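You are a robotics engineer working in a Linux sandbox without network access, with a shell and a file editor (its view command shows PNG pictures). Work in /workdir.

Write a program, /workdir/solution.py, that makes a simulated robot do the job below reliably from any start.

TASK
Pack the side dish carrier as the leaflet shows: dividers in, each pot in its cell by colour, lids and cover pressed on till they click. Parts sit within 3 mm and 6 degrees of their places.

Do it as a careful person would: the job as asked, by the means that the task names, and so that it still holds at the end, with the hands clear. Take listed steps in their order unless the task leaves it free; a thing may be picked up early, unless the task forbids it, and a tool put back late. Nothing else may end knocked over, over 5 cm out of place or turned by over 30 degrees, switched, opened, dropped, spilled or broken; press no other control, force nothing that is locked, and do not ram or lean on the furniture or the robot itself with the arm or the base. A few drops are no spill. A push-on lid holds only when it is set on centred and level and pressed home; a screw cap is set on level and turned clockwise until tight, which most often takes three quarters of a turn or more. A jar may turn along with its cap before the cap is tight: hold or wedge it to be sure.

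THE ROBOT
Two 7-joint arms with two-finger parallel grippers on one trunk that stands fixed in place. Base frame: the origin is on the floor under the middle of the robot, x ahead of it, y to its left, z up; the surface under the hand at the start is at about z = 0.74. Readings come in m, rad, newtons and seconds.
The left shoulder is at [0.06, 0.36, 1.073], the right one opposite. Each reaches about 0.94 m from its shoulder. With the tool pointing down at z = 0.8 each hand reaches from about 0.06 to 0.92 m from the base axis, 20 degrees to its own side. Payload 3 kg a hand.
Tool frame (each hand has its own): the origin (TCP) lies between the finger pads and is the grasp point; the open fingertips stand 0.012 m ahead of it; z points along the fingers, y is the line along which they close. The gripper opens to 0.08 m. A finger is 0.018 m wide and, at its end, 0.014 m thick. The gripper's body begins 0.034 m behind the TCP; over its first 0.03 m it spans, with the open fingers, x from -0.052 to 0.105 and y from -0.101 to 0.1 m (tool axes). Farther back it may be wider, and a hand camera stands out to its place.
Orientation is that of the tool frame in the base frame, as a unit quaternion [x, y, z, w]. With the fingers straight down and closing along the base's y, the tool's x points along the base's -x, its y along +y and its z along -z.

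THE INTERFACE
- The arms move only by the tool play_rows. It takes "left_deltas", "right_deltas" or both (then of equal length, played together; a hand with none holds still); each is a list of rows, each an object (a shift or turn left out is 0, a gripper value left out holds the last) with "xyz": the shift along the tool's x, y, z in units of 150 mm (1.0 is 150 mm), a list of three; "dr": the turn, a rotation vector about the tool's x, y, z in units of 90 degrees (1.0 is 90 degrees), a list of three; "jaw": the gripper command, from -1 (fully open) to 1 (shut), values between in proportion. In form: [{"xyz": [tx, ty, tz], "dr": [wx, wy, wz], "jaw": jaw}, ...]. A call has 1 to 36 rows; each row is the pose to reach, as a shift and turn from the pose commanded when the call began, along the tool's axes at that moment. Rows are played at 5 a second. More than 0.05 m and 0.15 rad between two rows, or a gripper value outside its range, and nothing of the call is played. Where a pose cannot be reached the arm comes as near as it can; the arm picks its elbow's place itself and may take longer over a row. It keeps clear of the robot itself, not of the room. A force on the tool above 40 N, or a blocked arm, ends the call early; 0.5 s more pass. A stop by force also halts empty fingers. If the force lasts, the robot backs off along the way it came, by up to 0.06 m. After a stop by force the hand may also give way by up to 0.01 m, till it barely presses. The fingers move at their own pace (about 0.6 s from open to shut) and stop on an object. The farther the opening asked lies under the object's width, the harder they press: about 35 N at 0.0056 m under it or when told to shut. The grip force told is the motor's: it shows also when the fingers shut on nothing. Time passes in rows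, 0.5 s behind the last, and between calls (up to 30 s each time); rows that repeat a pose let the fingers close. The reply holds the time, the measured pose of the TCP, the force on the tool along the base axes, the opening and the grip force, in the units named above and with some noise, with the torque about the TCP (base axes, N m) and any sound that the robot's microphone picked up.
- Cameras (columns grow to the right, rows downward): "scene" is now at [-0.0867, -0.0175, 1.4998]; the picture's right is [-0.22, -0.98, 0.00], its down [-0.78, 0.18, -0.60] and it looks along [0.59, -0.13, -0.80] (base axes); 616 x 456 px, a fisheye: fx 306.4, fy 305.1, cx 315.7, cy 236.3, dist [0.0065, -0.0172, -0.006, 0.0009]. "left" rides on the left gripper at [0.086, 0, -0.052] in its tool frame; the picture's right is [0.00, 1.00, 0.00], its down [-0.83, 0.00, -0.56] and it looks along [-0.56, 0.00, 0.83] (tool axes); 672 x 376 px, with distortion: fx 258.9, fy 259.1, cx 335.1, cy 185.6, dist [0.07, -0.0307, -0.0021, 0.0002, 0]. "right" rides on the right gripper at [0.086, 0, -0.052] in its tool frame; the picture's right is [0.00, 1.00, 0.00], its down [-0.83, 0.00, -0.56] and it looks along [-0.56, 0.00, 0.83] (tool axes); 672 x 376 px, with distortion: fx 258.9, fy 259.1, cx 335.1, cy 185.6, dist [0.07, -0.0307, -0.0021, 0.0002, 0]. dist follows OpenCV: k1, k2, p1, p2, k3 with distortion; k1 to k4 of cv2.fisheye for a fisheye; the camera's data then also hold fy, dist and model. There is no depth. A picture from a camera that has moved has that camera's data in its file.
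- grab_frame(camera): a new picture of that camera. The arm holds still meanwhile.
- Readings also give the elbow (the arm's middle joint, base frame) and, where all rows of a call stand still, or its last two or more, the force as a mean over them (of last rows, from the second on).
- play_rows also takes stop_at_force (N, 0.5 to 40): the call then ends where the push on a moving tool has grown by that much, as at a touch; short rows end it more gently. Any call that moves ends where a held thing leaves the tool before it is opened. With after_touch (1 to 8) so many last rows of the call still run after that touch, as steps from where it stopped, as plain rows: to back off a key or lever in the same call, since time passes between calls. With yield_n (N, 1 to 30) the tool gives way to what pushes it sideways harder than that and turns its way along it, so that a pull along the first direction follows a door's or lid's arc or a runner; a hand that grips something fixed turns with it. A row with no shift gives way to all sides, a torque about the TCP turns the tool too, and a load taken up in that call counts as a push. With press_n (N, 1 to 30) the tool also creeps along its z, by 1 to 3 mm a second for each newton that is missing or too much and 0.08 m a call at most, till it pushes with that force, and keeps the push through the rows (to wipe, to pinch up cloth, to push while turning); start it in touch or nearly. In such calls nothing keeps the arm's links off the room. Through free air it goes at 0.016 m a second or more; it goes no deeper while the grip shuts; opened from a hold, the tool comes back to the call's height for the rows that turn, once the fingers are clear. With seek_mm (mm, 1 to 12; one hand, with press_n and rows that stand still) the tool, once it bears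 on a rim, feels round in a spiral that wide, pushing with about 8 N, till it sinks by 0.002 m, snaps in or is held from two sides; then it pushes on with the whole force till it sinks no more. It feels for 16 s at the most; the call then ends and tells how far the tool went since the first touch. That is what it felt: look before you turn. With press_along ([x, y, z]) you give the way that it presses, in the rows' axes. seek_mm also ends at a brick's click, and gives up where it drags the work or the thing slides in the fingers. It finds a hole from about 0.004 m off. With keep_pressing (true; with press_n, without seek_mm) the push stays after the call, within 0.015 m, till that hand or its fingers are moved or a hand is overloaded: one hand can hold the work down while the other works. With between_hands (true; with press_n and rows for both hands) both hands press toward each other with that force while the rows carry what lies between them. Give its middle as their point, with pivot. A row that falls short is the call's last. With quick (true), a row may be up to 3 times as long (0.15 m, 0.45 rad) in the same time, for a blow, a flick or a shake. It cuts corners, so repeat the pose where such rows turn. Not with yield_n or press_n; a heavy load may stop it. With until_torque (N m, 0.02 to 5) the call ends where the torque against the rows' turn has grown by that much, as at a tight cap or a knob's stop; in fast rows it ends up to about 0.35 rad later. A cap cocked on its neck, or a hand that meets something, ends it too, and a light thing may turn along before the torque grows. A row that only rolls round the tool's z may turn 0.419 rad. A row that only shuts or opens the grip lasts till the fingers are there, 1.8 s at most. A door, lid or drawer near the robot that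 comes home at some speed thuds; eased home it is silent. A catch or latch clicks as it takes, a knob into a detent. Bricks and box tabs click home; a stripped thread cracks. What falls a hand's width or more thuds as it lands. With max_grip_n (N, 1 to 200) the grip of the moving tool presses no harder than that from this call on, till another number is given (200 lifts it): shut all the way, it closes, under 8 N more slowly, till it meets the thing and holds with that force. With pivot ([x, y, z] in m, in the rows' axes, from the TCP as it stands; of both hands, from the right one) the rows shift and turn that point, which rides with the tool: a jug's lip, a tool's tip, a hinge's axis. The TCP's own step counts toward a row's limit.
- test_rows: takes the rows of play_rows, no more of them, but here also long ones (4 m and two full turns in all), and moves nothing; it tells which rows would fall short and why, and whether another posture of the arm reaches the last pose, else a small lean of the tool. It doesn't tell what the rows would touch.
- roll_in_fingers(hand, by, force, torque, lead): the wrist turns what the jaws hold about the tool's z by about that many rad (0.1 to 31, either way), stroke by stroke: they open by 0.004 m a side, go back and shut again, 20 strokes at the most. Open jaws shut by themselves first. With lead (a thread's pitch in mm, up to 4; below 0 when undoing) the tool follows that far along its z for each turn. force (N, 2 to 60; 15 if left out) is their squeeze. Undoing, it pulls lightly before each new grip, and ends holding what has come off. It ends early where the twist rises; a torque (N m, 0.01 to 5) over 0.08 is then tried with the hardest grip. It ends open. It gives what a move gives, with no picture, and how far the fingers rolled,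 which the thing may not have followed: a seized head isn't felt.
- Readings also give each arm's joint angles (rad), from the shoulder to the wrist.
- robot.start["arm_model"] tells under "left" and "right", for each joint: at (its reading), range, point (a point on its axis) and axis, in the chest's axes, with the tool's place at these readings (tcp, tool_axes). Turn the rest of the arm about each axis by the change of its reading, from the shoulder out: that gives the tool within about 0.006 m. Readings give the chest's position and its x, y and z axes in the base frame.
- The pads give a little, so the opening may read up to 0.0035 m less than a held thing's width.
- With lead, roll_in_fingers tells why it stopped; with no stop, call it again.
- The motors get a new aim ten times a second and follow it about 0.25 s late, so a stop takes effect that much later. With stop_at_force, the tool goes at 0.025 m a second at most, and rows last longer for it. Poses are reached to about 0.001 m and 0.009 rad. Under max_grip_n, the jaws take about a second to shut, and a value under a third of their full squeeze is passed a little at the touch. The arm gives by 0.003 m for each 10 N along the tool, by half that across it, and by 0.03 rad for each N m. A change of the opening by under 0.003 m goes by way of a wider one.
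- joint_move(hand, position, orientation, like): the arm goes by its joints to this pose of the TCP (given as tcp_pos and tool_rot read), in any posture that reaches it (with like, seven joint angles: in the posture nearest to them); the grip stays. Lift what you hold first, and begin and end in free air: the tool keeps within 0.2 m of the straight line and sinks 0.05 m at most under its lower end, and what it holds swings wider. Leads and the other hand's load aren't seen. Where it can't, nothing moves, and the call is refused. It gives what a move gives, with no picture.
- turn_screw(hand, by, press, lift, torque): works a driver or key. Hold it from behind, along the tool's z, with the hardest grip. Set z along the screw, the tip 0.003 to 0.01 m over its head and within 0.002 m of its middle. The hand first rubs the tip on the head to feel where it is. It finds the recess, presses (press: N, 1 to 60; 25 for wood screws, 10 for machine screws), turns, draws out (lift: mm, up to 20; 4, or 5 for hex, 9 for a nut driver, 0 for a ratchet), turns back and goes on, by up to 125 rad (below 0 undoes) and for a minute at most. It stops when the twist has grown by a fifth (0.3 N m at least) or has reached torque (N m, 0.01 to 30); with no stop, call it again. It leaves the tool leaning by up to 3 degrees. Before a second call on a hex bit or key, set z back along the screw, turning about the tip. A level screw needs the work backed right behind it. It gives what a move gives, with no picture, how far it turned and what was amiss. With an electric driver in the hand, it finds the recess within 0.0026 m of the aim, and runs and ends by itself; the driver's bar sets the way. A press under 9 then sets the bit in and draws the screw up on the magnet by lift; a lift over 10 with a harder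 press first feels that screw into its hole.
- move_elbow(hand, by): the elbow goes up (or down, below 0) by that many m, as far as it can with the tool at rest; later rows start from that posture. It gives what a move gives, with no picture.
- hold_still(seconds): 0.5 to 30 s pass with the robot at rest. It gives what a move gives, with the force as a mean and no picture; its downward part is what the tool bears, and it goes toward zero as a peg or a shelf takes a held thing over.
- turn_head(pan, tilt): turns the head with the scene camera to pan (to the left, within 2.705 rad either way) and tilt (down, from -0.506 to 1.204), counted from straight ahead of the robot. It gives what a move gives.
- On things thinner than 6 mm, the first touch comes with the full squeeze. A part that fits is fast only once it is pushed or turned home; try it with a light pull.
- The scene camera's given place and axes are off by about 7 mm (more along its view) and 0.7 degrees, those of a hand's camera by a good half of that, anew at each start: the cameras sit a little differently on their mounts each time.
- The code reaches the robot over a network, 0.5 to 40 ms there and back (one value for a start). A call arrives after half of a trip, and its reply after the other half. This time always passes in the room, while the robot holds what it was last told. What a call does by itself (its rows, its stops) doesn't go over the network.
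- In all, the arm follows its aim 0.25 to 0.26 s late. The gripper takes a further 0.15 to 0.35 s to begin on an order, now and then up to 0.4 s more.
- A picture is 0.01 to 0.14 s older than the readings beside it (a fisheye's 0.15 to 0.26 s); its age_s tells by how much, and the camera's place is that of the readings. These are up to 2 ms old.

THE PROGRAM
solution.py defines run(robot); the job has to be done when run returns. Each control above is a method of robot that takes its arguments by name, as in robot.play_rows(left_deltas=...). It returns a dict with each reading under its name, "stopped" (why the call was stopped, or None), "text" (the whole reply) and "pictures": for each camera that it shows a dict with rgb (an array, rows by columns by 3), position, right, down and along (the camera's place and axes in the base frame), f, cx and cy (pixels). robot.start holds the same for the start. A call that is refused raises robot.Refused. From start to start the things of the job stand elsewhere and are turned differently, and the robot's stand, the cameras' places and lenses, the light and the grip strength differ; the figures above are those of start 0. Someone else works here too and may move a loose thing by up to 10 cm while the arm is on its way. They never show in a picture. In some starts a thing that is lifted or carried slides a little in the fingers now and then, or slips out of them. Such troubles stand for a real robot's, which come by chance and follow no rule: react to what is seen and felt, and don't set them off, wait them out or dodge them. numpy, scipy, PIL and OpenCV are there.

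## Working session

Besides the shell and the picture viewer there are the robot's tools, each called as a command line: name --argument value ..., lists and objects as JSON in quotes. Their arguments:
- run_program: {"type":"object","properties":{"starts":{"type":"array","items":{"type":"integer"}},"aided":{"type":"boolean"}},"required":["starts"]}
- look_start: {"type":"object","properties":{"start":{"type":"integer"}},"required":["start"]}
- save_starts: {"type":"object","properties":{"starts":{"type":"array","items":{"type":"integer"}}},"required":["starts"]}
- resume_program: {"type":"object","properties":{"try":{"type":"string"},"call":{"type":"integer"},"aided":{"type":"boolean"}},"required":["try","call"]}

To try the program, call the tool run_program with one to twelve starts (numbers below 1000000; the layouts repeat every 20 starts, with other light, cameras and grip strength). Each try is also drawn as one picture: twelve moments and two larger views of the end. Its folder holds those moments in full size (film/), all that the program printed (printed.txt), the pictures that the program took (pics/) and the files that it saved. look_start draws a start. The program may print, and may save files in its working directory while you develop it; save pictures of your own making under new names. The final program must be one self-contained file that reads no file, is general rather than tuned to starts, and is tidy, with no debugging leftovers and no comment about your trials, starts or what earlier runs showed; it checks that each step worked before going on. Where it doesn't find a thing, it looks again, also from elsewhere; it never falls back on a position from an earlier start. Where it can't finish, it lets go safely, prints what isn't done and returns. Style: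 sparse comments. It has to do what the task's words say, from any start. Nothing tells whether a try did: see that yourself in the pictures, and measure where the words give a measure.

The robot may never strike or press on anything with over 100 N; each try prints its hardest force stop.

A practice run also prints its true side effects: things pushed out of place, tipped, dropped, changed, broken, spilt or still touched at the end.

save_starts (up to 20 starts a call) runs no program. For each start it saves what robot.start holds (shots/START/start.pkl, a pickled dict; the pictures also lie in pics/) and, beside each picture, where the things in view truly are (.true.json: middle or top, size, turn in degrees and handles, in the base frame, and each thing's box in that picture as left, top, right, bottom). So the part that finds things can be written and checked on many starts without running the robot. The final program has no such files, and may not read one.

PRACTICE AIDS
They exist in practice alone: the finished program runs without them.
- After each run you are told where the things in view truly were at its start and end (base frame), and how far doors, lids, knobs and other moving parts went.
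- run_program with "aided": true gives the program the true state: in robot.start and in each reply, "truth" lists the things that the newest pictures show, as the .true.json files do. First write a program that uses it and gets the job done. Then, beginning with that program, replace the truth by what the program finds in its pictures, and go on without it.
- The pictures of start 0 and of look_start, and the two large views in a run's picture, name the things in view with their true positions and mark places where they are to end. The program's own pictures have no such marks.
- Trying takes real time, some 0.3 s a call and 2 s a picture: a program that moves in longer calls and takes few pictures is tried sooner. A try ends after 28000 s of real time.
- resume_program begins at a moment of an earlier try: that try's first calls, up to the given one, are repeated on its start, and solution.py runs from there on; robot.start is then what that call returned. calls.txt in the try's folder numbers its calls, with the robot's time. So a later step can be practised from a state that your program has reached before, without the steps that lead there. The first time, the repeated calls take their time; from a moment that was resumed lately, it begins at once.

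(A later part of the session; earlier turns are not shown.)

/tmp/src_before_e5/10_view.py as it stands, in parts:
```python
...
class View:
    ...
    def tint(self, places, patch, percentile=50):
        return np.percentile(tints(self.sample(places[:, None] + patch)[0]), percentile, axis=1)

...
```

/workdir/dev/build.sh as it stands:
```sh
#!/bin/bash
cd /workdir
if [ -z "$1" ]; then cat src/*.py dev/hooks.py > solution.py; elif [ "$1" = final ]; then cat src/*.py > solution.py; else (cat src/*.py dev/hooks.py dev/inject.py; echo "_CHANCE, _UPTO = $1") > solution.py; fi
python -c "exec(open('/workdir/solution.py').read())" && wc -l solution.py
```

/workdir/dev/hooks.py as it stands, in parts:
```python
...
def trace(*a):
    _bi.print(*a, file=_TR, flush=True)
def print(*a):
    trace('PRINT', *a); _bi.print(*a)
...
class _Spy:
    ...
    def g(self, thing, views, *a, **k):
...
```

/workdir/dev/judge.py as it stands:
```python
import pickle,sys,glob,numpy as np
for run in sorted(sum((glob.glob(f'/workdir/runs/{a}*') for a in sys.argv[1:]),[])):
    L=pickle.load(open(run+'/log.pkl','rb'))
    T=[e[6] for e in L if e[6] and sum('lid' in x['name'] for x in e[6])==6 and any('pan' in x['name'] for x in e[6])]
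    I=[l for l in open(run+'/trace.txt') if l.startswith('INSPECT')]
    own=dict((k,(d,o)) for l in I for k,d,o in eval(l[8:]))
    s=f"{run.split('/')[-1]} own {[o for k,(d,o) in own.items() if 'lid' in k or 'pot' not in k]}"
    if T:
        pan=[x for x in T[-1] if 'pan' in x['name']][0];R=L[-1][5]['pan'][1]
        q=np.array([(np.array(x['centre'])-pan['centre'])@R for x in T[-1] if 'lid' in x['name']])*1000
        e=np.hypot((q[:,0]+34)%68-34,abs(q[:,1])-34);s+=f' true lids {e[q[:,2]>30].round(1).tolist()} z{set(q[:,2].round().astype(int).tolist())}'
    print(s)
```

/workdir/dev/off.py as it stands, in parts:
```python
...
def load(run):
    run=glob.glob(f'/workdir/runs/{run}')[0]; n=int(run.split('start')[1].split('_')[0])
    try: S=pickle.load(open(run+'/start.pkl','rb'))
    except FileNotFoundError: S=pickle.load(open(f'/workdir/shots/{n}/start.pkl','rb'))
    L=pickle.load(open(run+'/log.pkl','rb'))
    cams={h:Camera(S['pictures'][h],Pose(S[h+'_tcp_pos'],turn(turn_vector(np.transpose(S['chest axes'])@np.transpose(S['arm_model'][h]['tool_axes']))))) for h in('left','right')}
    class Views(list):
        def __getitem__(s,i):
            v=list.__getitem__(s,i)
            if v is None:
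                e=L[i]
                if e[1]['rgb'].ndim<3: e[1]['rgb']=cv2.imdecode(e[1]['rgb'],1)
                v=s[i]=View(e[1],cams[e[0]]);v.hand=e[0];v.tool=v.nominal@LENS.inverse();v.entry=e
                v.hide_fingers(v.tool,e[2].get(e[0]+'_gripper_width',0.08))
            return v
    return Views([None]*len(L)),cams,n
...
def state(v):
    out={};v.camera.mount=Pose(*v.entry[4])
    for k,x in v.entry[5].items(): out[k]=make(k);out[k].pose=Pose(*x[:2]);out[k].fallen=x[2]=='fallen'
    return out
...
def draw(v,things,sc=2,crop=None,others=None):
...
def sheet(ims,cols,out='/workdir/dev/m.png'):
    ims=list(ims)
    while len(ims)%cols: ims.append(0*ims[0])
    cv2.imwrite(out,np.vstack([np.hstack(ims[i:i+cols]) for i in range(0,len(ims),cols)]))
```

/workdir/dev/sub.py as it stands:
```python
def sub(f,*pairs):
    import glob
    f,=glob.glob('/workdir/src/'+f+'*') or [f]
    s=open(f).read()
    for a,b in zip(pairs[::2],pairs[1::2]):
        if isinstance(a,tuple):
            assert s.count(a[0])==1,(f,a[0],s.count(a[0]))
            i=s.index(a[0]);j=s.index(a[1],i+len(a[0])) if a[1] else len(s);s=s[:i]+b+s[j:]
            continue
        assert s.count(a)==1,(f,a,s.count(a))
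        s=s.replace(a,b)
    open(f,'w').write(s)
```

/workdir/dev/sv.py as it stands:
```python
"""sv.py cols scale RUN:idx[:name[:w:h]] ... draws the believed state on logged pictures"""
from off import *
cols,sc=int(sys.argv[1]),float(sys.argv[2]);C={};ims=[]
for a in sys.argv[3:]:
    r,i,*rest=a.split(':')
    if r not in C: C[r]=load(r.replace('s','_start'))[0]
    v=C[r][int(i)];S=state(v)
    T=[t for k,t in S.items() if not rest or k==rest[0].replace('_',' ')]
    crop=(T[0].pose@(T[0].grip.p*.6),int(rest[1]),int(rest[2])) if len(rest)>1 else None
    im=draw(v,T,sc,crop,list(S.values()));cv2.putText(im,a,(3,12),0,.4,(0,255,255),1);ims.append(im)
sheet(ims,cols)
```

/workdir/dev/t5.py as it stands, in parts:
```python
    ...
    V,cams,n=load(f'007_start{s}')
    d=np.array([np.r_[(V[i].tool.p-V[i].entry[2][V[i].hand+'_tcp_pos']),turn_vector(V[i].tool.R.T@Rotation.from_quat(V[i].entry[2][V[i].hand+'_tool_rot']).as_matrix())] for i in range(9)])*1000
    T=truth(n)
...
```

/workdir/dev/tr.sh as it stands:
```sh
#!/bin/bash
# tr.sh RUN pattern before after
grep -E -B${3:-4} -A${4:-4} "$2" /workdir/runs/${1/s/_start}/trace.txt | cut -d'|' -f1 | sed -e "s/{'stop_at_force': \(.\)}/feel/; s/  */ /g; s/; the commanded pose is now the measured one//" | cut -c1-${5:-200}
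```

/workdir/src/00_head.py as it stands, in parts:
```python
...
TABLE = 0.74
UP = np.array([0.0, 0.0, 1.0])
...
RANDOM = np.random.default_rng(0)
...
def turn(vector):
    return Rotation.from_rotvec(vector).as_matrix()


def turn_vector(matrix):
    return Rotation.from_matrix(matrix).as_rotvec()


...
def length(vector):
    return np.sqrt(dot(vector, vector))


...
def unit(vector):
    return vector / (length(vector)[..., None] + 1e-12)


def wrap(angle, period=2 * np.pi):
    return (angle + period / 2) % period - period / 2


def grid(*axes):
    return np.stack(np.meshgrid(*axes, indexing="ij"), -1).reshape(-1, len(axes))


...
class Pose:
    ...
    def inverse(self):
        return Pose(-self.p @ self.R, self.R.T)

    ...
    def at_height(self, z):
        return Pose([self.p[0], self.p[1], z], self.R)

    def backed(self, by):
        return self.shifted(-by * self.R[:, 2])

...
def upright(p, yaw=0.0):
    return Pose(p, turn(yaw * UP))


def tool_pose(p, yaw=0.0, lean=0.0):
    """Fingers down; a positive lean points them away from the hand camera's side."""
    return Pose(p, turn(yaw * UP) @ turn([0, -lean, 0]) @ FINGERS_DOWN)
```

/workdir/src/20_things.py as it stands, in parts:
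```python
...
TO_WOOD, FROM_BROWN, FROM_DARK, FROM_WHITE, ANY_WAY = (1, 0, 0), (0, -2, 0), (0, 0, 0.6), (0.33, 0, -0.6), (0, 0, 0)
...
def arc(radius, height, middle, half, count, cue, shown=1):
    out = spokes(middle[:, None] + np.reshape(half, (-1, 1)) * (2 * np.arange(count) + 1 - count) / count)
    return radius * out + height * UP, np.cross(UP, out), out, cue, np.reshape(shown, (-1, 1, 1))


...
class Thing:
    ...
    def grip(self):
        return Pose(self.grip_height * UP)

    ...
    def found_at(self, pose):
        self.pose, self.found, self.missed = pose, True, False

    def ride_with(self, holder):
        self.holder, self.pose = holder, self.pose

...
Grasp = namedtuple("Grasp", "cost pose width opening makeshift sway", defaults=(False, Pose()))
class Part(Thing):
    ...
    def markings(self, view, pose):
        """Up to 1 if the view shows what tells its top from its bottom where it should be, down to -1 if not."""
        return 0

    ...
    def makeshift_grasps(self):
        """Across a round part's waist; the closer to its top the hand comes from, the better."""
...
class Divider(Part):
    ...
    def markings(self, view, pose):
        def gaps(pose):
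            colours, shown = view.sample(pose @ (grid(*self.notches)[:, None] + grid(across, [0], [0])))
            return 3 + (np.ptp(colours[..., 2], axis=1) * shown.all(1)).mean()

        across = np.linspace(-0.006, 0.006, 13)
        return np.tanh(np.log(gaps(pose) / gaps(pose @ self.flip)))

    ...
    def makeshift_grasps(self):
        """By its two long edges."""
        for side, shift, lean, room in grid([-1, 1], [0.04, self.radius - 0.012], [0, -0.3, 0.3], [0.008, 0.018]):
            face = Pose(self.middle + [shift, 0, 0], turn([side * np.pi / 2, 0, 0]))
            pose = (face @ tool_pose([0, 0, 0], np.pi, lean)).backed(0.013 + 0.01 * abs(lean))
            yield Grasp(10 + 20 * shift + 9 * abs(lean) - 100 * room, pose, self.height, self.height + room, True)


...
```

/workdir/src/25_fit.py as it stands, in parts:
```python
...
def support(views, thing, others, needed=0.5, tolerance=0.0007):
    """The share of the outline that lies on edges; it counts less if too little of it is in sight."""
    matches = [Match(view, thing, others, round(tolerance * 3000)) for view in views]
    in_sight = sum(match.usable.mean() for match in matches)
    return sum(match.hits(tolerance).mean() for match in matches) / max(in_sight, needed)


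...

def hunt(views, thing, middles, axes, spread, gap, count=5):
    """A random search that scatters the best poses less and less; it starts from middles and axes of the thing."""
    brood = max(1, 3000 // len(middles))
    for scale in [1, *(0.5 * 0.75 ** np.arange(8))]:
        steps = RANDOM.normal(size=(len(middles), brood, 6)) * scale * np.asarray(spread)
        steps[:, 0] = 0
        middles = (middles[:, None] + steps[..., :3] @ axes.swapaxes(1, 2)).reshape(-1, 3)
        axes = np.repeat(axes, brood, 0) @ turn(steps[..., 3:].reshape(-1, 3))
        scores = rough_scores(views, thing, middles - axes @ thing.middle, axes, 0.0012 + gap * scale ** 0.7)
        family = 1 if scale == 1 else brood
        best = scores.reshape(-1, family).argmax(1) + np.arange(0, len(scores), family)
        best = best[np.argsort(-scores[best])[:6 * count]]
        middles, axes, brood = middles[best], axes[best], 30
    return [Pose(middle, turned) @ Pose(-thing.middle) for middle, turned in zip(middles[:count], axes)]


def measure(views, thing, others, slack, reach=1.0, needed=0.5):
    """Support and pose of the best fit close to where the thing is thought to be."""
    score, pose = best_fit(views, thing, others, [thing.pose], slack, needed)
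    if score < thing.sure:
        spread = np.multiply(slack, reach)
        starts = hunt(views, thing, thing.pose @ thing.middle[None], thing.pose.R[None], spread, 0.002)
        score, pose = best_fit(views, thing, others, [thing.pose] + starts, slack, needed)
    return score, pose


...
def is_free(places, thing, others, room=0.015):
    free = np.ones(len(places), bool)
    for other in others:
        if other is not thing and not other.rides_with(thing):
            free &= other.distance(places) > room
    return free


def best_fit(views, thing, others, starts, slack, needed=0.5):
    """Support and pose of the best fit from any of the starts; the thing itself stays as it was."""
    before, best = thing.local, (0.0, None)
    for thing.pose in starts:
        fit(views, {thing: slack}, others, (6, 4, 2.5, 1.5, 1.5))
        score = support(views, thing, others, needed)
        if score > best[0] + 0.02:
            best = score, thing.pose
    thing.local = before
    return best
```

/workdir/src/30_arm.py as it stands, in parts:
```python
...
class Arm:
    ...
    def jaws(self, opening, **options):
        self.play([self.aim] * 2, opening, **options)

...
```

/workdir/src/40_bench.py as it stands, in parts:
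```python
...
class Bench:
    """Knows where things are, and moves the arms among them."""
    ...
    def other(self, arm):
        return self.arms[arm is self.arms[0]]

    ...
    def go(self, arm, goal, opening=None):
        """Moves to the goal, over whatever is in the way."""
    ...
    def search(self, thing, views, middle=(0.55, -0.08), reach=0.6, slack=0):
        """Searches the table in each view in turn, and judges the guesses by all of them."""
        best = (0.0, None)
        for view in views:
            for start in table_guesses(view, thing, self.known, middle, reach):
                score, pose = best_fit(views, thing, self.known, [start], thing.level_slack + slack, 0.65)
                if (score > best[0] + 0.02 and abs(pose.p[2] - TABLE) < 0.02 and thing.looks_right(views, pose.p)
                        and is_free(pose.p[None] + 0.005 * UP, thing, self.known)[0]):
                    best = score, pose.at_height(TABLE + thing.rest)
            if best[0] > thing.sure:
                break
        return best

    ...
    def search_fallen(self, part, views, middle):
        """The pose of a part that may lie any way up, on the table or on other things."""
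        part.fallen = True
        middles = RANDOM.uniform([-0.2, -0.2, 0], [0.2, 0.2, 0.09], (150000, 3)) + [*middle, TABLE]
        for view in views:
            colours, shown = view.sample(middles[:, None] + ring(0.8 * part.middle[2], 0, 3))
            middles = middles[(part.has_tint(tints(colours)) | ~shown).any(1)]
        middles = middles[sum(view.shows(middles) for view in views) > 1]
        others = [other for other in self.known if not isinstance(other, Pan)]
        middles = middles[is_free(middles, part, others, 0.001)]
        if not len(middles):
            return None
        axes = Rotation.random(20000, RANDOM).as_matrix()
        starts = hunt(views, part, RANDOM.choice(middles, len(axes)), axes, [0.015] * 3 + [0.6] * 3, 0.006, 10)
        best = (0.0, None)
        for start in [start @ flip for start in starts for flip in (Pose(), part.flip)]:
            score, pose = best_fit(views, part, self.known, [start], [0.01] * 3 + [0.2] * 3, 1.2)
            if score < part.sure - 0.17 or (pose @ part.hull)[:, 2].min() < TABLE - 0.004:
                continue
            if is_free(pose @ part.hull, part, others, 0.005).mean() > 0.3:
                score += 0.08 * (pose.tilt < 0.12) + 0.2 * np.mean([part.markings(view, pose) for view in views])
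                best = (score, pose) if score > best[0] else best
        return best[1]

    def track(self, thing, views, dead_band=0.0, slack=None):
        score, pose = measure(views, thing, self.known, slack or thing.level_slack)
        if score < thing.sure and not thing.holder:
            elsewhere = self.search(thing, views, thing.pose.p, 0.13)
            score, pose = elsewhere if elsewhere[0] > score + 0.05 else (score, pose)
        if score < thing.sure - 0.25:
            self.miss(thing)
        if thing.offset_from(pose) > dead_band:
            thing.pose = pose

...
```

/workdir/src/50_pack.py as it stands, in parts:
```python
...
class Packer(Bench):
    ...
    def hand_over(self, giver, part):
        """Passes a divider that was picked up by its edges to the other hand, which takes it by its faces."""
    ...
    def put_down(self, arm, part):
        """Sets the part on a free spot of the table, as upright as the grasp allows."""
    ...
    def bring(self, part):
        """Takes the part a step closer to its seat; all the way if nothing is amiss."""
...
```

```bash
cd /workdir/dev && cat > e9.py <<'EOF'
from sub import sub
sub('25',
'''def hunt(views, thing, middles, axes, spread, gap, count=5):''','''def hunt(views, thing, others, middles, axes, spread, gap, count=5):''',
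'''        family = 1 if''','''        scores *= has_room(thing, middles, axes, others)
        family = 1 if''',
'''hunt(views, thing, thing.pose @''','''hunt(views, thing, others, thing.pose @''',
'''    free = np.ones(len(places), bool)
''','''    free = np.ones(places.shape[:-1], bool)
''',
'''def best_fit(''','''def has_room(thing, middles, axes, others):
    """Whether poses are above the table, and not those of another thing of the same kind."""
    probes = middles + np.multiply.outer([-0.7, 0, 0.7], thing.radius * axes[..., 0])
    alike = [other for other in others if type(other) is type(thing) and not other.missed]
    return is_free(probes, thing, alike, 0.007).any(0) & (probes[..., 2] > TABLE - 0.002).all(0)


def best_fit(''')
sub('40',
('''        others = [other for other in self.known if not isinstance(other, Pan)]''','''    def track('''),
'''        if not len(middles):
            return None
        middles, axes = RANDOM.choice(middles, 30000), Rotation.random(30000, RANDOM).as_matrix()
        starts = hunt(views, part, self.known, middles, axes, [0.015] * 3 + [0.6] * 3, 0.006, 12)
        best = (0.0, None)
        for start in [start @ flip for start in starts for flip in (Pose(), part.flip)]:
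            score, pose = best_fit(views, part, self.known, [start], [0.01] * 3 + [0.2] * 3, 1.2)
            if score > part.sure - 0.17 and has_room(part, pose @ part.middle, pose.R, self.known):
                score += 0.08 * (pose.tilt < 0.12) + 0.2 * np.mean([part.markings(view, pose) for view in views])
                best = (score, pose) if score > best[0] else best
        return best[1]

''','is_free(pose.p[None] + 0.005 * UP, thing, self.known)[0]','is_free(pose.p + 0.005 * UP, thing, self.known)')
EOF
python e9.py; cat > t15.py <<'EOF'
"""search_fallen on logged look-arounds: RUN:first_picture:name"""
from off import *
NM=dict(red='kimchi', green='spinach', yellow='radish', black='black', white='sprout', blue='seaweed',left='short',right='short')
ims=[];C={}
for a in sys.argv[1:]:
    run,i,name=a.split(':');name=name.replace('_',' ');i=int(i)
    if name[0]=='L': name=f'lid of the {name[1:]} pot'
    if run not in C: C[run]=load(run.replace('s','_start'))[0]
    V=C[run];vs=[V[i+k] for k in range(3)];S=state(vs[0]);t=S[name]
    for x in S.values(): x.missed=x is t
    B=Bench.__new__(Bench);B.things=list(S.values());key=NM.get(name.split()[0],name.split()[0])
    place=np.mean([v.pose@(.29*UP) for v in vs],0)[:2]
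    T=[x for v in vs for x in v.entry[6] or [] if key in x['name']]
    tr=max(T,key=lambda x:min([1]+[length(o.pose@o.middle-x['centre']) for o in S.values() if o is not t and type(o) is type(t) and o.radius==t.radius])) if T else dict(centre=np.zeros(3),tilt=None)
    out=f"{a} tilt {tr['tilt']}:"
    for k in range(3):
        t0=time.time();p0=t.pose;p=B.search_fallen(t,vs,place)
        if p: t.pose=p;out+=f" e{length(p@(t.solids[-1][4]/2*UP)-tr['centre'])*1000:.1f} t{np.degrees(p.tilt):.0f} s{support(vs,t,B.known,1.2):.2f} |"
        else: out+=' None |'
        if k==2: ims+=[draw(vs[1],[t],1.6,(t.pose@t.middle if p or not T else np.array(tr['centre']),170,130),B.known)]
        t.pose=p0
    print(out,f'{time.time()-t0:.0f}s')
sheet(ims,min(5,len(ims)))
EOF
python t15.py 013s5:24:left_short_divider 013s2:15:long_divider 013s8:15:long_divider 013s8:28:left_short_divider 013s3:26:left_short_divider 013s3:31:right_short_divider 014s2:116:Lblack 014s3:71:Lred 014s5:78:black_pot 014s8:42:green_pot
```

```text
013s5:24:left_short_divider tilt 5: e1.5 t4 s0.85 | e1.5 t4 s0.85 | e1.6 t4 s0.85 | 2s
013s2:15:long_divider tilt 72: e0.8 t68 s0.84 | e0.9 t68 s0.84 | e0.9 t68 s0.85 | 3s
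013s8:15:long_divider tilt 43: e2.4 t42 s0.86 | e2.6 t138 s0.84 | e2.5 t42 s0.85 | 3s
013s8:28:left_short_divider tilt 9: e32.1 t0 s0.86 | e34.7 t166 s0.63 | e36.0 t155 s0.69 | 3s
013s3:26:left_short_divider tilt 97: e0.3 t101 s0.82 | e0.3 t103 s0.82 | e0.3 t101 s0.82 | 2s
013s3:31:right_short_divider tilt 99: e1.4 t104 s0.82 | e1.4 t104 s0.82 | e1.4 t104 s0.82 | 3s
014s2:116:Lblack tilt 180: e3.0 t168 s0.87 | e3.0 t168 s0.85 | e3.9 t171 s0.83 | 3s
014s3:71:Lred tilt 173: e2.6 t173 s0.85 | e2.6 t173 s0.85 | e2.6 t173 s0.85 | 3s
014s5:78:black_pot tilt 33: e5.6 t121 s0.59 | e0.8 t33 s0.81 | e0.8 t34 s0.80 | 3s
014s8:42:green_pot tilt 85: e1.2 t84 s0.99 | e1.2 t84 s0.99 | e1.2 t84 s0.99 | 3s
```

View /workdir/dev/m.png

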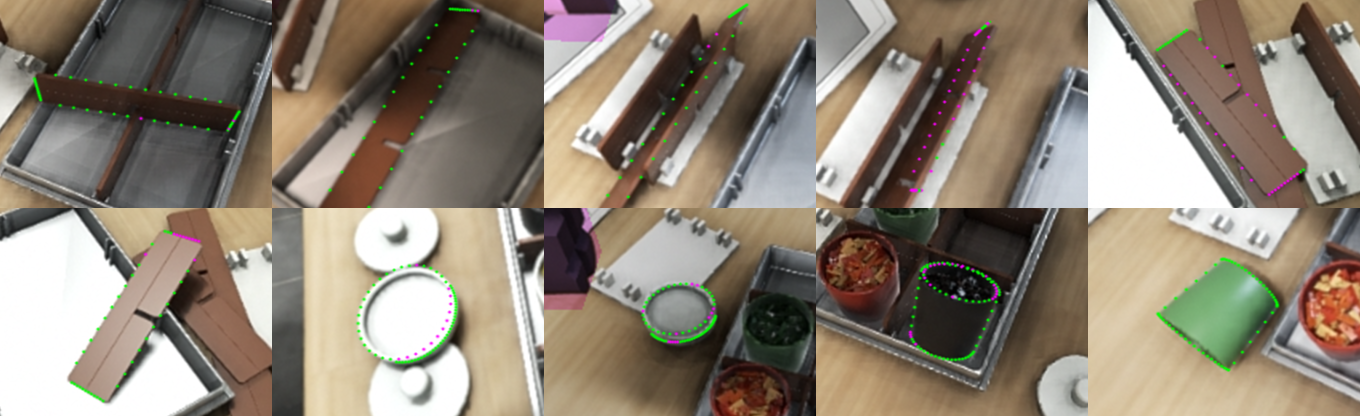

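```bash
cd /workdir/dev && cat > e10.py <<'EOF'
from sub import sub
sub('20',
('''            above = eye[:, 2] > 0.0045
''','''        elif isinstance(self.holder, Arm):'''),
'''            above = eye[:, 2] > 0.0045
            yield from drum(eye, 0.0291, 0.0002, 0.0291, 0.0091, count, ANY_WAY)
            yield from drum(eye, 0.008, 0.009, 0.008, 0.0225, count // 2, ANY_WAY, above)
            yield arc(0.0262, 0, near + np.pi, 1.5, count, (0, 0, 1), ~above)
''',
'''def drum(eye, foot, low, rim, high, count, cue, rim_cue=None, shown=1):''','''def drum(eye, foot, low, rim, high, count, cue, shown=1):''',
'''    for *end, facing, end_cue in ((rim, high, eye[:, 2] > high, rim_cue or cue), (foot, low, eye[:, 2] < low, cue)):''',
'''    for *end, facing in ((rim, high, eye[:, 2] > high), (foot, low, eye[:, 2] < low)):''',
'''2 * count, end_cue, shown''','''2 * count, cue, shown''',
('''        width = 2 * self.radius
''','''

class Divider'''),
'''        width = 2 * self.radius
        for lean, back, room in grid(np.arange(-20, 20) * np.pi / 20, [0.003, 0.01], [0.008, 0.02]):
            cost = 10 + 8 * abs(wrap(lean + 0.25)) + 300 * back - 50 * room
            pose = tool_pose((1 + 0.3 * np.cos(lean)) * self.middle, 0, lean).backed(back)
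            yield Grasp(cost, pose, width, width + room, True)

    def second_grasp(self, first):
        """How the other hand takes over what the first grasp cannot turn upright, or None if it can."""
        if first.R[2, 2] > 0.3:
            return Grasp(0, tool_pose(self.grip.p + 0.001 * UP, first.yaw + np.pi, 0.2), self.width, self.width + 0.011)
        return None
''',
'''self.height, self.height + room, True)
''','''self.height, self.height + room, True)

    def second_grasp(self, first):
        return Grasp(0, tool_pose([first.p[0] - 0.09, 0, self.grip_height]), self.width, 0.04)
''',
'''    def has_tint(self, tint):
        return length(tint[..., :2]) < 0.2
''','''    def makeshift_grasps(self):
        return []

    def has_tint(self, tint):
        return length(tint[..., :2]) < 0.2
''')
sub('40',
('''        middles, axes = RANDOM.choice(middles, 30000)''','''    def track('''),
'''        best = (0.0, None)
        for _ in range(3):
            places, axes = RANDOM.choice(middles, 30000), Rotation.random(30000, RANDOM).as_matrix()
            starts = hunt(views, part, self.known, places, axes, [0.015] * 3 + [0.6] * 3, 0.006, 12)
            for start in [start @ flip for start in starts for flip in (Pose(), part.flip)]:
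                score, pose = best_fit(views, part, self.known, [start], [0.01] * 3 + [0.2] * 3, 1.2)
                if score > part.sure - 0.17 and has_room(part, pose @ part.middle, pose.R, self.known):
                    score += 0.08 * (pose.tilt < 0.12) + 0.2 * np.mean([part.markings(view, pose) for view in views])
                    best = (score, pose) if score > best[0] else best
            if best[0] > 0.9:
                break
        return best[1]

''')
sub('50',
('''    def hand_over(self, giver, part):''','''        tool = part.pose @ grasp.pose
        self.go(taker'''),
'''    def hand_over(self, giver, part, grasp):
        """The hands meet in the middle, both leaning alike."""
        taker, first = self.other(giver), part.local.inverse()
        left = unit(grasp.pose.R[:, 2] - first.R[:, 2]) * giver.side
        up = -unit(grasp.pose.R[:, 2] + first.R[:, 2])
        self.go(giver, Pose([0.5, 0, TABLE + 0.19], [np.cross(left, up), left, up]) @ first)
''',
'''        giver.jaws(0.06)
''','''        giver.jaws(0.08)
''',
('''        if self.busy.grasp.makeshift and part in self.dividers:''','''        elif not self.pan.missed:'''),
'''        if self.busy.grasp.makeshift:
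            self.turn_upright(part)
''',
'''    def watch(self, arm, part):''','''    def turn_upright(self, part):
        grasp = part.second_grasp(self.busy.grasp.pose)
        if grasp:
            self.hand_over(self.busy, part, grasp)
        if part not in self.dividers:
            self.put_down(self.busy, part)

    def watch(self, arm, part):''')
EOF
python e10.py; python t15.py 014s2:116:Lblack 014s3:71:Lred 014s5:78:black_pot
```

```text
014s2:116:Lblack tilt 180: e2.2 t168 s0.92 | e2.2 t168 s0.93 | e2.2 t168 s0.92 | 3s
014s3:71:Lred tilt 173: e2.8 t173 s0.92 | e2.9 t173 s0.92 | e2.8 t173 s0.92 | 3s
014s5:78:black_pot tilt 33: e1.0 t33 s0.79 | e1.1 t33 s0.78 | e0.8 t34 s0.80 | 5s
```

```bash
cd /workdir/dev && sed -i 's/np.arange(-20, 20) \* np.pi \/ 20/np.arange(-20, 12) * np.pi \/ 20/' ../src/20_things.py && cat > mock.py <<'EOF'
"""control flow and planning on a logged state, with perfect perception: RUN:first_picture:name"""
from off import *
class Robot:
    class Refused(Exception): pass
    def __init__(s,S): s.start=S;s.r={k:v for k,v in S.items()};s.r['stopped']=None;s.log=False
    def play_rows(s,**k):
        h='left' if 'left_deltas' in k else 'right';rows=k[h+'_deltas'];r=s.r=dict(s.r);assert len(rows)<=36
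        a=[x for x in P.arms if x.name==h][0];last=Pose()
        for w in rows:
            q=Pose(np.array(w['xyz'])*.15,turn(np.array(w['dr'])*np.pi/2));d=last.inverse()@q;last=q
            assert length(d.p)<.05 and length(turn_vector(d.R))<.15
            if 'jaw' in w: r[h+'_gripper_width']=a.grasp.width-.0005 if w['jaw']==1 else (1-w['jaw'])*.04
        p=a.aim@last;r[h+'_tcp_pos']=p.p;r[h+'_tool_rot']=Rotation.from_matrix(p.R).as_quat();r['heard']='snap' if 'press_n' in k else ''
        if s.log and len(rows)>4: print('   ',h[0],len(rows),p.p*1000,'z',p.R[:,2],'x',p.R[:,0])
        return r
    def test_rows(s,**k): assert len(list(k.values())[0])<=36;return dict(text='')
for a in sys.argv[1:]:
    run,i,name=a.split(':');name=name.replace('_',' ');i=int(i)
    if name[0]=='L': name=f'lid of the {name[1:]} pot'
    V=load(run.replace('s','_start'))[0];vs=[V[i+k] for k in range(3)];S0=state(V[13]);S=state(vs[0])
    R=Robot(pickle.load(open(f"../runs/{run.replace('s','_start')}/start.pkl",'rb')));P=Packer(R)
    for t in P.things:
        if t.name in S: t.found_at(S[t.name].pose);t.done=vs[0].entry[5][t.name][2] not in(None,'fallen')
    P.spots=[S0[t.name].pose.p for t in P.parts[3:]]
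    t,=[t for t in P.things if t.name==name];t.missed=True;t.done=False
    pose=[P.search_fallen(t,vs,np.mean([v.pose@(.29*UP) for v in vs],0)[:2])]
    def find(self,x):
        if x is t:
            if not pose: print('   released at tilt',np.degrees(x.pose.tilt).round())
            x.fallen=bool(pose);x.ride_with(None);x.pose=pose.pop() if pose else upright(x.pose.p).at_height(TABLE)
        x.missed=False
    Bench.find=find;Arm.look=lambda s:vs[0];Bench.track=Bench.seems_gone=Bench.notice_changes=lambda *a,**k:False;Packer.check_grip=lambda *a:True
    print(a);R.log=len(sys.argv)<3
    for k in range(4):
        t0=time.time()
        try: P.bring(t);g=P.busy.grasp;print(f'  {P.busy.name} cost {g.cost:.1f} makeshift {g.makeshift} done {t.done} {time.time()-t0:.0f}s')
        except (Lost,Trouble) as e: print('  ',repr(e),f'{time.time()-t0:.0f}s');break
        if t.done: break
EOF
python mock.py 014s2:116:Lblack; python mock.py 014s3:71:Lred 014s5:78:black_pot 014s8:42:green_pot 013s5:24:left_short_divider 013s2:15:long_divider 011s4:57:blue_pot
```

```text
014s2:116:Lblack
    l 9 [ 370.  550. 1040.] z [-0. -0. -1.] x [-0.76  0.64 -0.  ]
    r 14 [404.73  41.88 815.51] z [ 0.19  0.38 -0.91] x [ 0.04 -0.93 -0.38]
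    r 14 [414.93  62.28 766.57] z [ 0.19  0.38 -0.91] x [ 0.04 -0.93 -0.38]
    r 21 [471.75  19.08 884.99] z [-0.58  0.27 -0.77] x [-0.65  0.4   0.64]
    r 10 [500.    -2.4  932.42] z [-0.    0.94 -0.33] x [0.   0.33 0.94]
    l 21 [500.   137.58 972.83] z [-0.   -0.94 -0.33] x [ 0.   -0.33  0.94]
    l 7 [500.    47.88 941.55] z [-0.   -0.94 -0.33] x [ 0.   -0.33  0.94]
    l 7 [500.    24.28 933.31] z [-0.   -0.94 -0.33] x [ 0.   -0.33  0.94]
    r 5 [ 500.   -115.7   971.94] z [-0.    0.94 -0.33] x [0.   0.33 0.94]
    r 21 [ 370. -550. 1040.] z [ 0.  0. -1.] x [-0.76 -0.64 -0.  ]
    l 11 [500.    24.28 933.31] z [-0. -0. -1.] x [-0. -1.  0.]
    l 14 [557.67 327.94 779.5 ] z [ 0.2  -0.   -0.98] x [-0.98  0.   -0.2 ]
    l 5 [557.67 327.94 760.5 ] z [ 0.2   0.   -0.98] x [-0.98 -0.   -0.2 ]
  left cost 0.0 makeshift False done False 4s
   released at tilt 0.0
    l 8 [557.67 327.94 763.5 ] z [ 0.  0. -1.] x [-1.  0.  0.]
    l 14 [525.58 114.82 831.  ] z [ 0. -0. -1.] x [-1.    0.08 -0.  ]
    l 6 [525.58 114.82 802.  ] z [ 0. -0. -1.] x [-1.    0.08 -0.  ]
    l 5 [525.58 114.82 802.  ] z [ 0. -0. -1.] x [-1.    0.08 -0.  ]
    l 5 [548.25  78.96 946.97] z [-0.39  0.03 -0.92] x [-0.92  0.07  0.39]
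  left cost 0.0 makeshift False done True 0s
014s3:71:Lred
  left cost 0.0 makeshift False done False 2s
   released at tilt 0.0
  left cost 0.0 makeshift False done True 0s
014s5:78:black_pot
  right cost 1.0 makeshift False done False 1s
  right cost 1.0 makeshift False done True 0s
014s8:42:green_pot
  left cost 18.8 makeshift True done False 1s
   released at tilt 6.0
  left cost 1.0 makeshift False done True 0s
013s5:24:left_short_divider
  right cost 0.7 makeshift False done False 1s
  right cost 0.7 makeshift False done True 0s
013s2:15:long_divider
  left cost 0.0 makeshift False done False 0s
  left cost 0.0 makeshift False done True 0s
011s4:57:blue_pot
  left cost 16.7 makeshift True done False 2s
   released at tilt 6.0
  left cost 0.0 makeshift False done True 0s
```

```bash
cd /workdir/dev && ./build.sh "{'Pot': 0.5, 'Lid': 0.7, 'Cover': 1.0}, 16"; cat > ev.sh <<'EOF'
#!/bin/bash
for d in /workdir/runs/$1*; do echo == $(basename $d); grep -E 'INJECT|FALLEN|PLAN.*True|PRINT|no reach' $d/trace.txt | grep -v 'has left the\|packed' | sed 's/ divider//; s/lid of the/lid/; s/ pot//; s/  */ /g; s/PRINT Trying again/!/; s/ row.*//; s/ at \[[^]]*\]//; s/ open.*//; s/pics \[\([0-9]*\)[^]]*\]/@\1/' | uniq -w 12 | cut -c1-130; done
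EOF
chmod +x ev.sh
```

```text
1572 solution.py
```

run_program --starts '[2,3,5,8]' --aided true

```text
start 2: the program ran to its end; ended at 1031 s after 631 calls; force stops 0; side effects: none; picture: runs/015_start2/film.png
truly, at the start (base frame, m): carrier pan middle [0.554, 0.046, 0.753], turned -95.0 degrees; long divider middle [0.754, 0.036, 0.762], turned -69.0 degrees; short divider middle [0.698, 0.015, 0.762], turned -69.0 degrees; short divider middle [0.726, 0.025, 0.762], turned -69.0 degrees; kimchi pot middle [0.412, 0.336, 0.763], turned 58.0 degrees; spinach pot middle [0.751, 0.191, 0.763], turned -177.0 degrees; pickled radish pot middle [0.557, 0.328, 0.763], turned 65.0 degrees; black bean pot middle [0.434, 0.218, 0.763], turned -48.0 degrees; bean sprout pot middle [0.674, 0.346, 0.763], turned -69.0 degrees; seaweed pot middle [0.549, 0.236, 0.763], turned 0.0 degrees; pot lid middle [0.413, 0.129, 0.751], turned 91.0 degrees; pot lid middle [0.415, 0.023, 0.751], turned 20.0 degrees; pot lid middle [0.412, -0.064, 0.751], turned 93.0 degrees; pot lid middle [0.425, -0.158, 0.751], turned 15.0 degrees; pot lid middle [0.535, -0.168, 0.751], turned 117.0 degrees; pot lid middle [0.679, -0.168, 0.751], turned 170.0 degrees
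truly, at the end (base frame, m): carrier pan middle [0.554, 0.046, 0.753], turned -95.0 degrees; carrier cover middle [0.554, 0.046, 0.798], turned 85.0 degrees
Trying again: the red pot has left the fingers.
Trying again: the red pot has left the fingers.
Trying again: the black pot has left the fingers.
Trying again: the white pot has left the fingers.
Trying again: the blue pot has left the fingers.
Trying again: the lid of the red pot has left the fingers.
Trying again: the lid of the green pot has left the fingers.
Trying again: the lid of the yellow pot has left the fingers.
Trying again: the lid of the black pot has left the fingers.
Trying again: the lid of the white pot has left the fingers.
Trying again: the cover has left the fingers.
The carrier is packed.

start 3: the program ran to its end; ended at 651 s after 422 calls; force stops 0; side effects: none; picture: runs/015_start3/film.png
truly, at the start (base frame, m): carrier pan middle [0.451, -0.023, 0.753], turned -83.0 degrees; long divider middle [0.648, -0.082, 0.762], turned -98.0 degrees; short divider middle [0.589, -0.074, 0.762], turned -98.0 degrees; short divider middle [0.618, -0.078, 0.762], turned -98.0 degrees; kimchi pot middle [0.332, 0.334, 0.763], turned 111.0 degrees; spinach pot middle [0.627, 0.169, 0.763], turned 20.0 degrees; pickled radish pot middle [0.434, 0.326, 0.763], turned 20.0 degrees; black bean pot middle [0.384, 0.196, 0.763], turned 22.0 degrees; bean sprout pot middle [0.626, 0.315, 0.763], turned -25.0 degrees; seaweed pot middle [0.508, 0.223, 0.763], turned -1.0 degrees; pot lid middle [0.311, 0.061, 0.751], turned 93.0 degrees; pot lid middle [0.298, -0.021, 0.751], turned 102.0 degrees; pot lid middle [0.3, -0.154, 0.751], turned 102.0 degrees; pot lid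 middle [0.381, -0.195, 0.751], turned 92.0 degrees; pot lid middle [0.471, -0.204, 0.751], turned 88.0 degrees; pot lid middle [0.57, -0.192, 0.751], turned -170.0 degrees
truly, at the end (base frame, m): carrier pan middle [0.452, -0.023, 0.753], turned -83.0 degrees; carrier cover middle [0.452, -0.023, 0.798], turned 97.0 degrees; red tape gun middle [0.658, 0.607, 0.769], turned 6.0 degrees; brown carton right bottom flap middle [0.56, 0.79, 0.744], turned to -0.0 degrees (shut 90.0, open 0.0); bed plate middle [0.595, -0.805, 0.768], turned -90.0 degrees; brown carton back bottom flap middle [0.556, 0.825, 0.751], turned to 0.0 degrees (shut 90.0, open 0.0)
truly, parts that move: brown carton right bottom flap turns from 90 (shut) to 0 (open) degrees: -0 at the start, -0 to -0 on the way, -0 at the end; brown carton back bottom flap turns from 90 (shut) to 0 (open) degrees: 0 at the start, 0 to 0 on the way, 0 at the end
Trying again: the yellow pot has left the fingers.
Trying again: the blue pot has left the fingers.
Trying again: the lid of the green pot has left the fingers.
Trying again: the cover has left the fingers.
The carrier is packed.

start 5: the program ran to its end; ended at 1790 s after 928 calls; force stops 0; side effects: none; picture: runs/015_start5/film.png
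truly, at the start (base frame, m): carrier pan middle [0.555, -0.07, 0.753], turned -90.0 degrees; long divider middle [0.72, -0.004, 0.762], turned -93.0 degrees; short divider middle [0.66, -0.001, 0.762], turned -93.0 degrees; short divider middle [0.69, -0.002, 0.762], turned -93.0 degrees; kimchi pot middle [0.463, 0.27, 0.763], turned -51.0 degrees; spinach pot middle [0.642, 0.117, 0.763], turned -137.0 degrees; pickled radish pot middle [0.553, 0.223, 0.763], turned -88.0 degrees; black bean pot middle [0.477, 0.162, 0.763], turned -75.0 degrees; bean sprout pot middle [0.65, 0.248, 0.763], turned -76.0 degrees; seaweed pot middle [0.561, 0.079, 0.763], turned 90.0 degrees; pot lid middle [0.42, 0.014, 0.751], turned 47.0 degrees; pot lid middle [0.394, -0.079, 0.751], turned -95.0 degrees; pot lid middle [0.428, -0.167, 0.751], turned -3.0 degrees; pot lid middle [0.44, -0.314, 0.751], turned 112.0 degrees; pot lid middle [0.565, -0.3, 0.751], turned 2.0 degrees; pot lid middle [0.667, -0.238, 0.751], turned -100.0 degrees
truly, at the end (base frame, m): carrier pan middle [0.562, -0.07, 0.753], turned -90.0 degrees; pot lid middle [0.477, 0.162, 0.751], turned 160.0 degrees; carrier cover middle [0.562, -0.07, 0.798], turned 89.0 degrees
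Trying again: the red pot is not between the fingers.
Trying again: the red pot has left the fingers.
Trying again: the green pot has left the fingers.
Trying again: the yellow pot has left the fingers.
Trying again: the white pot has left the fingers.
Trying again: the hand met something on its way down to the white pot.
Trying again: the hand met something on its way down to the white pot.
Trying again: the hand met something on its way down to the white pot.
Trying again: the hand met something on its way down to the white pot.
Trying again: the hand met something on its way down to the white pot.
Trying again: the white pot has left the fingers.
SKIP white pot no hand can take the white pot to its place
Trying again: the lid of the yellow pot has left the fingers.
Trying again: the lid of the black pot has left the fingers.
Trying again: the lid of the white pot has left the fingers.
Trying again: the lid of the white pot did not click.
Trying again: the lid of the white pot did not click.
Trying again: the lid of the white pot did not click.
Trying again: the lid of the white pot did not click.
Trying again: the lid of the white pot did not click.
Trying again: the lid of the white pot did not click.
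Trying again: the lid of the white pot did not click.
Trying again: the lid of the white pot did not click.
Trying again: the lid of the white pot did not click.
Trying again: the lid of the white pot did not click.
Trying again: the lid of the white pot did not click.
Trying again: the lid of the white pot did not click.
SKIP lid of the white pot the lid of the white pot would not go into its place
Trying again: the cover has left the fingers.
The carrier is packed.

start 8: the program ran to its end; ended at 758 s after 475 calls; force stops 0; side effects: none; picture: runs/015_start8/film.png
truly, at the start (base frame, m): carrier pan middle [0.505, -0.02, 0.753], turned -90.0 degrees; long divider middle [0.687, -0.03, 0.762], turned -89.0 degrees; short divider middle [0.627, -0.031, 0.762], turned -89.0 degrees; short divider middle [0.657, -0.031, 0.762], turned -89.0 degrees; kimchi pot middle [0.345, 0.214, 0.763], turned -169.0 degrees; spinach pot middle [0.658, 0.15, 0.763], turned 0.0 degrees; pickled radish pot middle [0.631, 0.231, 0.763], turned 119.0 degrees; black bean pot middle [0.421, 0.151, 0.763], turned -174.0 degrees; bean sprout pot middle [0.631, 0.362, 0.763], turned -20.0 degrees; seaweed pot middle [0.53, 0.211, 0.763], turned 146.0 degrees; pot lid middle [0.324, 0.088, 0.751], turned 67.0 degrees; pot lid middle [0.355, -0.009, 0.751], turned 113.0 degrees; pot lid middle [0.352, -0.147, 0.751], turned 81.0 degrees; pot lid middle [0.439, -0.196, 0.751], turned 83.0 degrees; pot lid middle [0.549, -0.196, 0.751], turned 93.0 degrees; pot lid middle [0.694, -0.198, 0.751], turned -82.0 degrees
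truly, at the end (base frame, m): carrier pan middle [0.505, -0.02, 0.753], turned -90.0 degrees; carrier cover middle [0.505, -0.02, 0.798], turned 90.0 degrees
Trying again: the red pot has left the fingers.
Trying again: the white pot has left the fingers.
Trying again: the blue pot has left the fingers.
The blue pot sits 9 mm off in the fingers.
Trying again: the lid of the yellow pot has left the fingers.
Trying again: the lid of the blue pot has left the fingers.
Trying again: the cover has left the fingers.
The carrier is packed.
```

```bash
cd /workdir/dev; python judge.py 015; ./ev.sh 015 | grep -v 'did not click'
```

```text
015_start2 own [1.2, 1.2, 1.4, 0.8, 1.4, 0.6, 0.3, 0.7, 0.7, 0.9] true lids [0.6, 1.8, 0.5, 0.7, 1.1, 0.2] z{42}
015_start3 own [1.4, 1.4, 1.5, 1.1, 1.3, 1.4, 0.9, 1.4, 0.8, 0.7] true lids [0.3, 0.4, 1.2, 1.2, 2.2, 1.3] z{42}
015_start5 own [1.0, 0.7, 1.6, 0.7, 0.4, 1.6, 0.4, 241.7, 0.5, 1.2] true lids [2.3, 0.6, 0.6, 1.2, 0.6] z{42, -2}
015_start8 own [0.4, 0.9, 1.5, 0.2, 0.2, 0.9, 0.9, 1.0, 0.6, 1.0] true lids [1.4, 1.1, 0.1, 0.0, 0.1, 1.0] z{42}
== 015_start2
INJECT red
INJECT black
INJECT white
INJECT blue
FALLEN blue True @80 s 1.00 err[-0.5 -0.9 -0.7] tilt 85/85 4s
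PLAN blue left cost 16.7 [ 2.7 0. 27.5] [0. 1.1 0. ]
INJECT lid red
FALLEN lid red True @103 s 0.75 err[-0.3 -0.3 0. ] tilt 150/149 9s
PLAN lid red left cost 29.4 [ 7.1 0. -3.5] [0. 2.36 0. ]
INJECT lid green
FALLEN lid green True @127 s 0.86 err[0.4 0.7 0.5] tilt 15/17 10s
INJECT lid yellow
FALLEN lid yellow True @142 s 0.87 err[ 0.3 -0.4 0.8] tilt 32/32 10s
INJECT lid black
INJECT lid white
INJECT cover
== 015_start3
INJECT yellow
FALLEN yellow True @43 s 0.94 err[ 0.7 -1. 0.4] tilt 85/85 4s
PLAN yellow left cost 19.2 [ 3. 0. 24.5] [0. 1.41 0. ]
INJECT blue
FALLEN blue True @71 s 0.93 err[ 0.2 -0.3 0.1] tilt 1/0 4s
INJECT lid green
INJECT cover
== 015_start5
!: the red is not between the fingers.
INJECT red
INJECT green
FALLEN green True @47 s 0.95 err[ 0.1 -0.6 -0.1] tilt 0/0 5s
INJECT yellow
INJECT white
FALLEN white True @72 s 0.97 err[0.4 0.1 0.9] tilt 84/85 4s
PLAN white right cost 23.2 [10. 0. 23.] [0. 1.57 0. ]
!: the hand met something on its way down to the white.
FALLEN white True @82 s 0.70 err[-1.3 2.3 7.1] tilt 120/85 11s
PLAN white left cost 25.3 [-9.9 0. 25.6] [ 0. -1.41 0. ]
!: the hand met something on its way down to the white.
FALLEN white True @88 s 0.93 err[0.3 0.3 0.4] tilt 85/85 4s
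PLAN white left cost 20.9 [-7.1 0. 35. ] [ 0. -0.79 0. ]
!: the hand met something on its way down to the white.
FALLEN white True @94 s 0.96 err[0.1 0.3 0.9] tilt 86/85 4s
PLAN white right cost 23.2 [10. 0. 23.] [0. 1.57 0. ]
!: the hand met something on its way down to the white.
FALLEN white True @100 s 0.91 err[0.8 0.2 0. ] tilt 83/85 8s
PLAN white right cost 18.1 [ 8.1 0. 32.9] [0. 0.94 0. ]
!: the hand met something on its way down to the white.
FALLEN white True @106 s 0.60 err[1.7 0. 1.3] tilt 153/85 12s
PLAN white left cost 33.9 [1.6 0. 6.3] [0. 2.98 0. ]
FALLEN white True @112 s 0.95 err[0.1 0.7 1.1] tilt 87/85 4s
PRINT SKIP white no hand can take the white pot to its place
INJECT lid yellow
INJECT lid black
FALLEN lid black True @145 s 0.96 err[ 0.6 -0.1 2.6] tilt 167/180 3s
PLAN lid black right cost 30.5 [0.9 0. 0.4] [0. 2.83 0. ]
INJECT lid white
PRINT SKIP lid white the lid of the white pot would not go into its place
INJECT cover
== 015_start8
INJECT red
INJECT white
FALLEN white True @54 s 0.92 err[-0.8 0.5 0.1] tilt 84/85 4s
PLAN white left cost 20.7 [-2.7 0. 27.5] [ 0. -1.1 0. ]
INJECT blue
FALLEN blue True @76 s 0.66 err[-1.4 -2.7 0.4] tilt 14/0 12s
 no reach [ 0.4744 -0.0789 0.7912] [-0.1216 -0.2011 -0.972 ]
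PRINT The blue sits 9 mm off in the fingers.
INJECT lid yellow
INJECT lid blue
INJECT cover
```

```bash
cd /workdir/dev && python sv.py 4 1.5 015s5:73:white_pot:220:170 015s5:89:white_pot:220:170 015s5:113:white_pot:220:170 015s8:77:blue_pot:220:170;  ./tr.sh 015s5 'hand met something' 2 0 150 | grep -v PRINT | head -12; ./tr.sh 015s2 'red pot has left' 3 0 150 | tail -4
```

```text
 #244 t405.2 r n15 [ 0.5183 -0.0612 0.8275] y1.65 e[ 2.5 -0.8 -1.1] [ 1 -3 -2] F[-0.8, 0.5, -0.7] w0.0601 
 #245 t408.1 r n14 [ 0.5166 -0.0648 0.7919] y1.65 e[ 1.9 1.6 17. ] [ 1 -9 -1] F[-0.5, -0.2, 1.6] w0.0601 feel TOUCH 
--
 #261 t448.2 l n21 [ 0.4834 -0.095 0.8163] y-2.71 e[ 0.8 0.8 -0.6] [-1 -3 1] F[-0.2, -0.8, 0.7] w0.072 
 #262 t450.9 l n14 [ 0.4997 -0.0805 0.794 ] y-2.71 e[ -9.2 -12.5 15.2] [-2 -3 -1] F[0.6, -1.7, 0.1] w0.0721 feel TOUCH 
--
 #278 t479.3 l n13 [ 0.5032 -0.111 0.8126] y-1.46 e[1.2 0.3 0.7] [-4 -4 -3] F[0.7, -1.2, 1.2] w0.0599 
 #279 t481.6 l n14 [ 0.508 -0.0939 0.7912] y-1.46 e[ -5.4 -18.4 18.1] [-6 -2 -4] F[0.9, 0.8, -0.1] w0.0599 feel TOUCH 
--
 #297 t519.9 r n15 [ 0.478 -0.0645 0.8195] y1.70 e[-3.9 1.4 -0. ] [4 2 0] F[-0.6, -0.3, 0.9] w0.0599 
 #298 t522.8 r n14 [ 0.5033 -0.0664 0.7888] y1.70 e[-7.6 0.2 14.8] [ 4 5 -2] F[-2.5, 0.0, 0.4] w0.06 feel TOUCH 
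--
INJECT lid of the red pot row 11 [0.6217 0.0185 0.8268]
 #324 t532.3 r n15 [0.6012 0.0945 0.8296] y0.35 e[ 3. 0.4 -0.5] [-11 -6 -4] F[0.8, -0.9, -0.1] w0.0224 
 #325 t534.4 r n2 [0.6008 0.0949 0.8298] y0.35 e[0.5 0.5 0. ] [-1 -6 -4] F[-0.4, -0.6, -0.1] w0.0004 
PRINT Trying again: the lid of the red pot has left the fingers.
```

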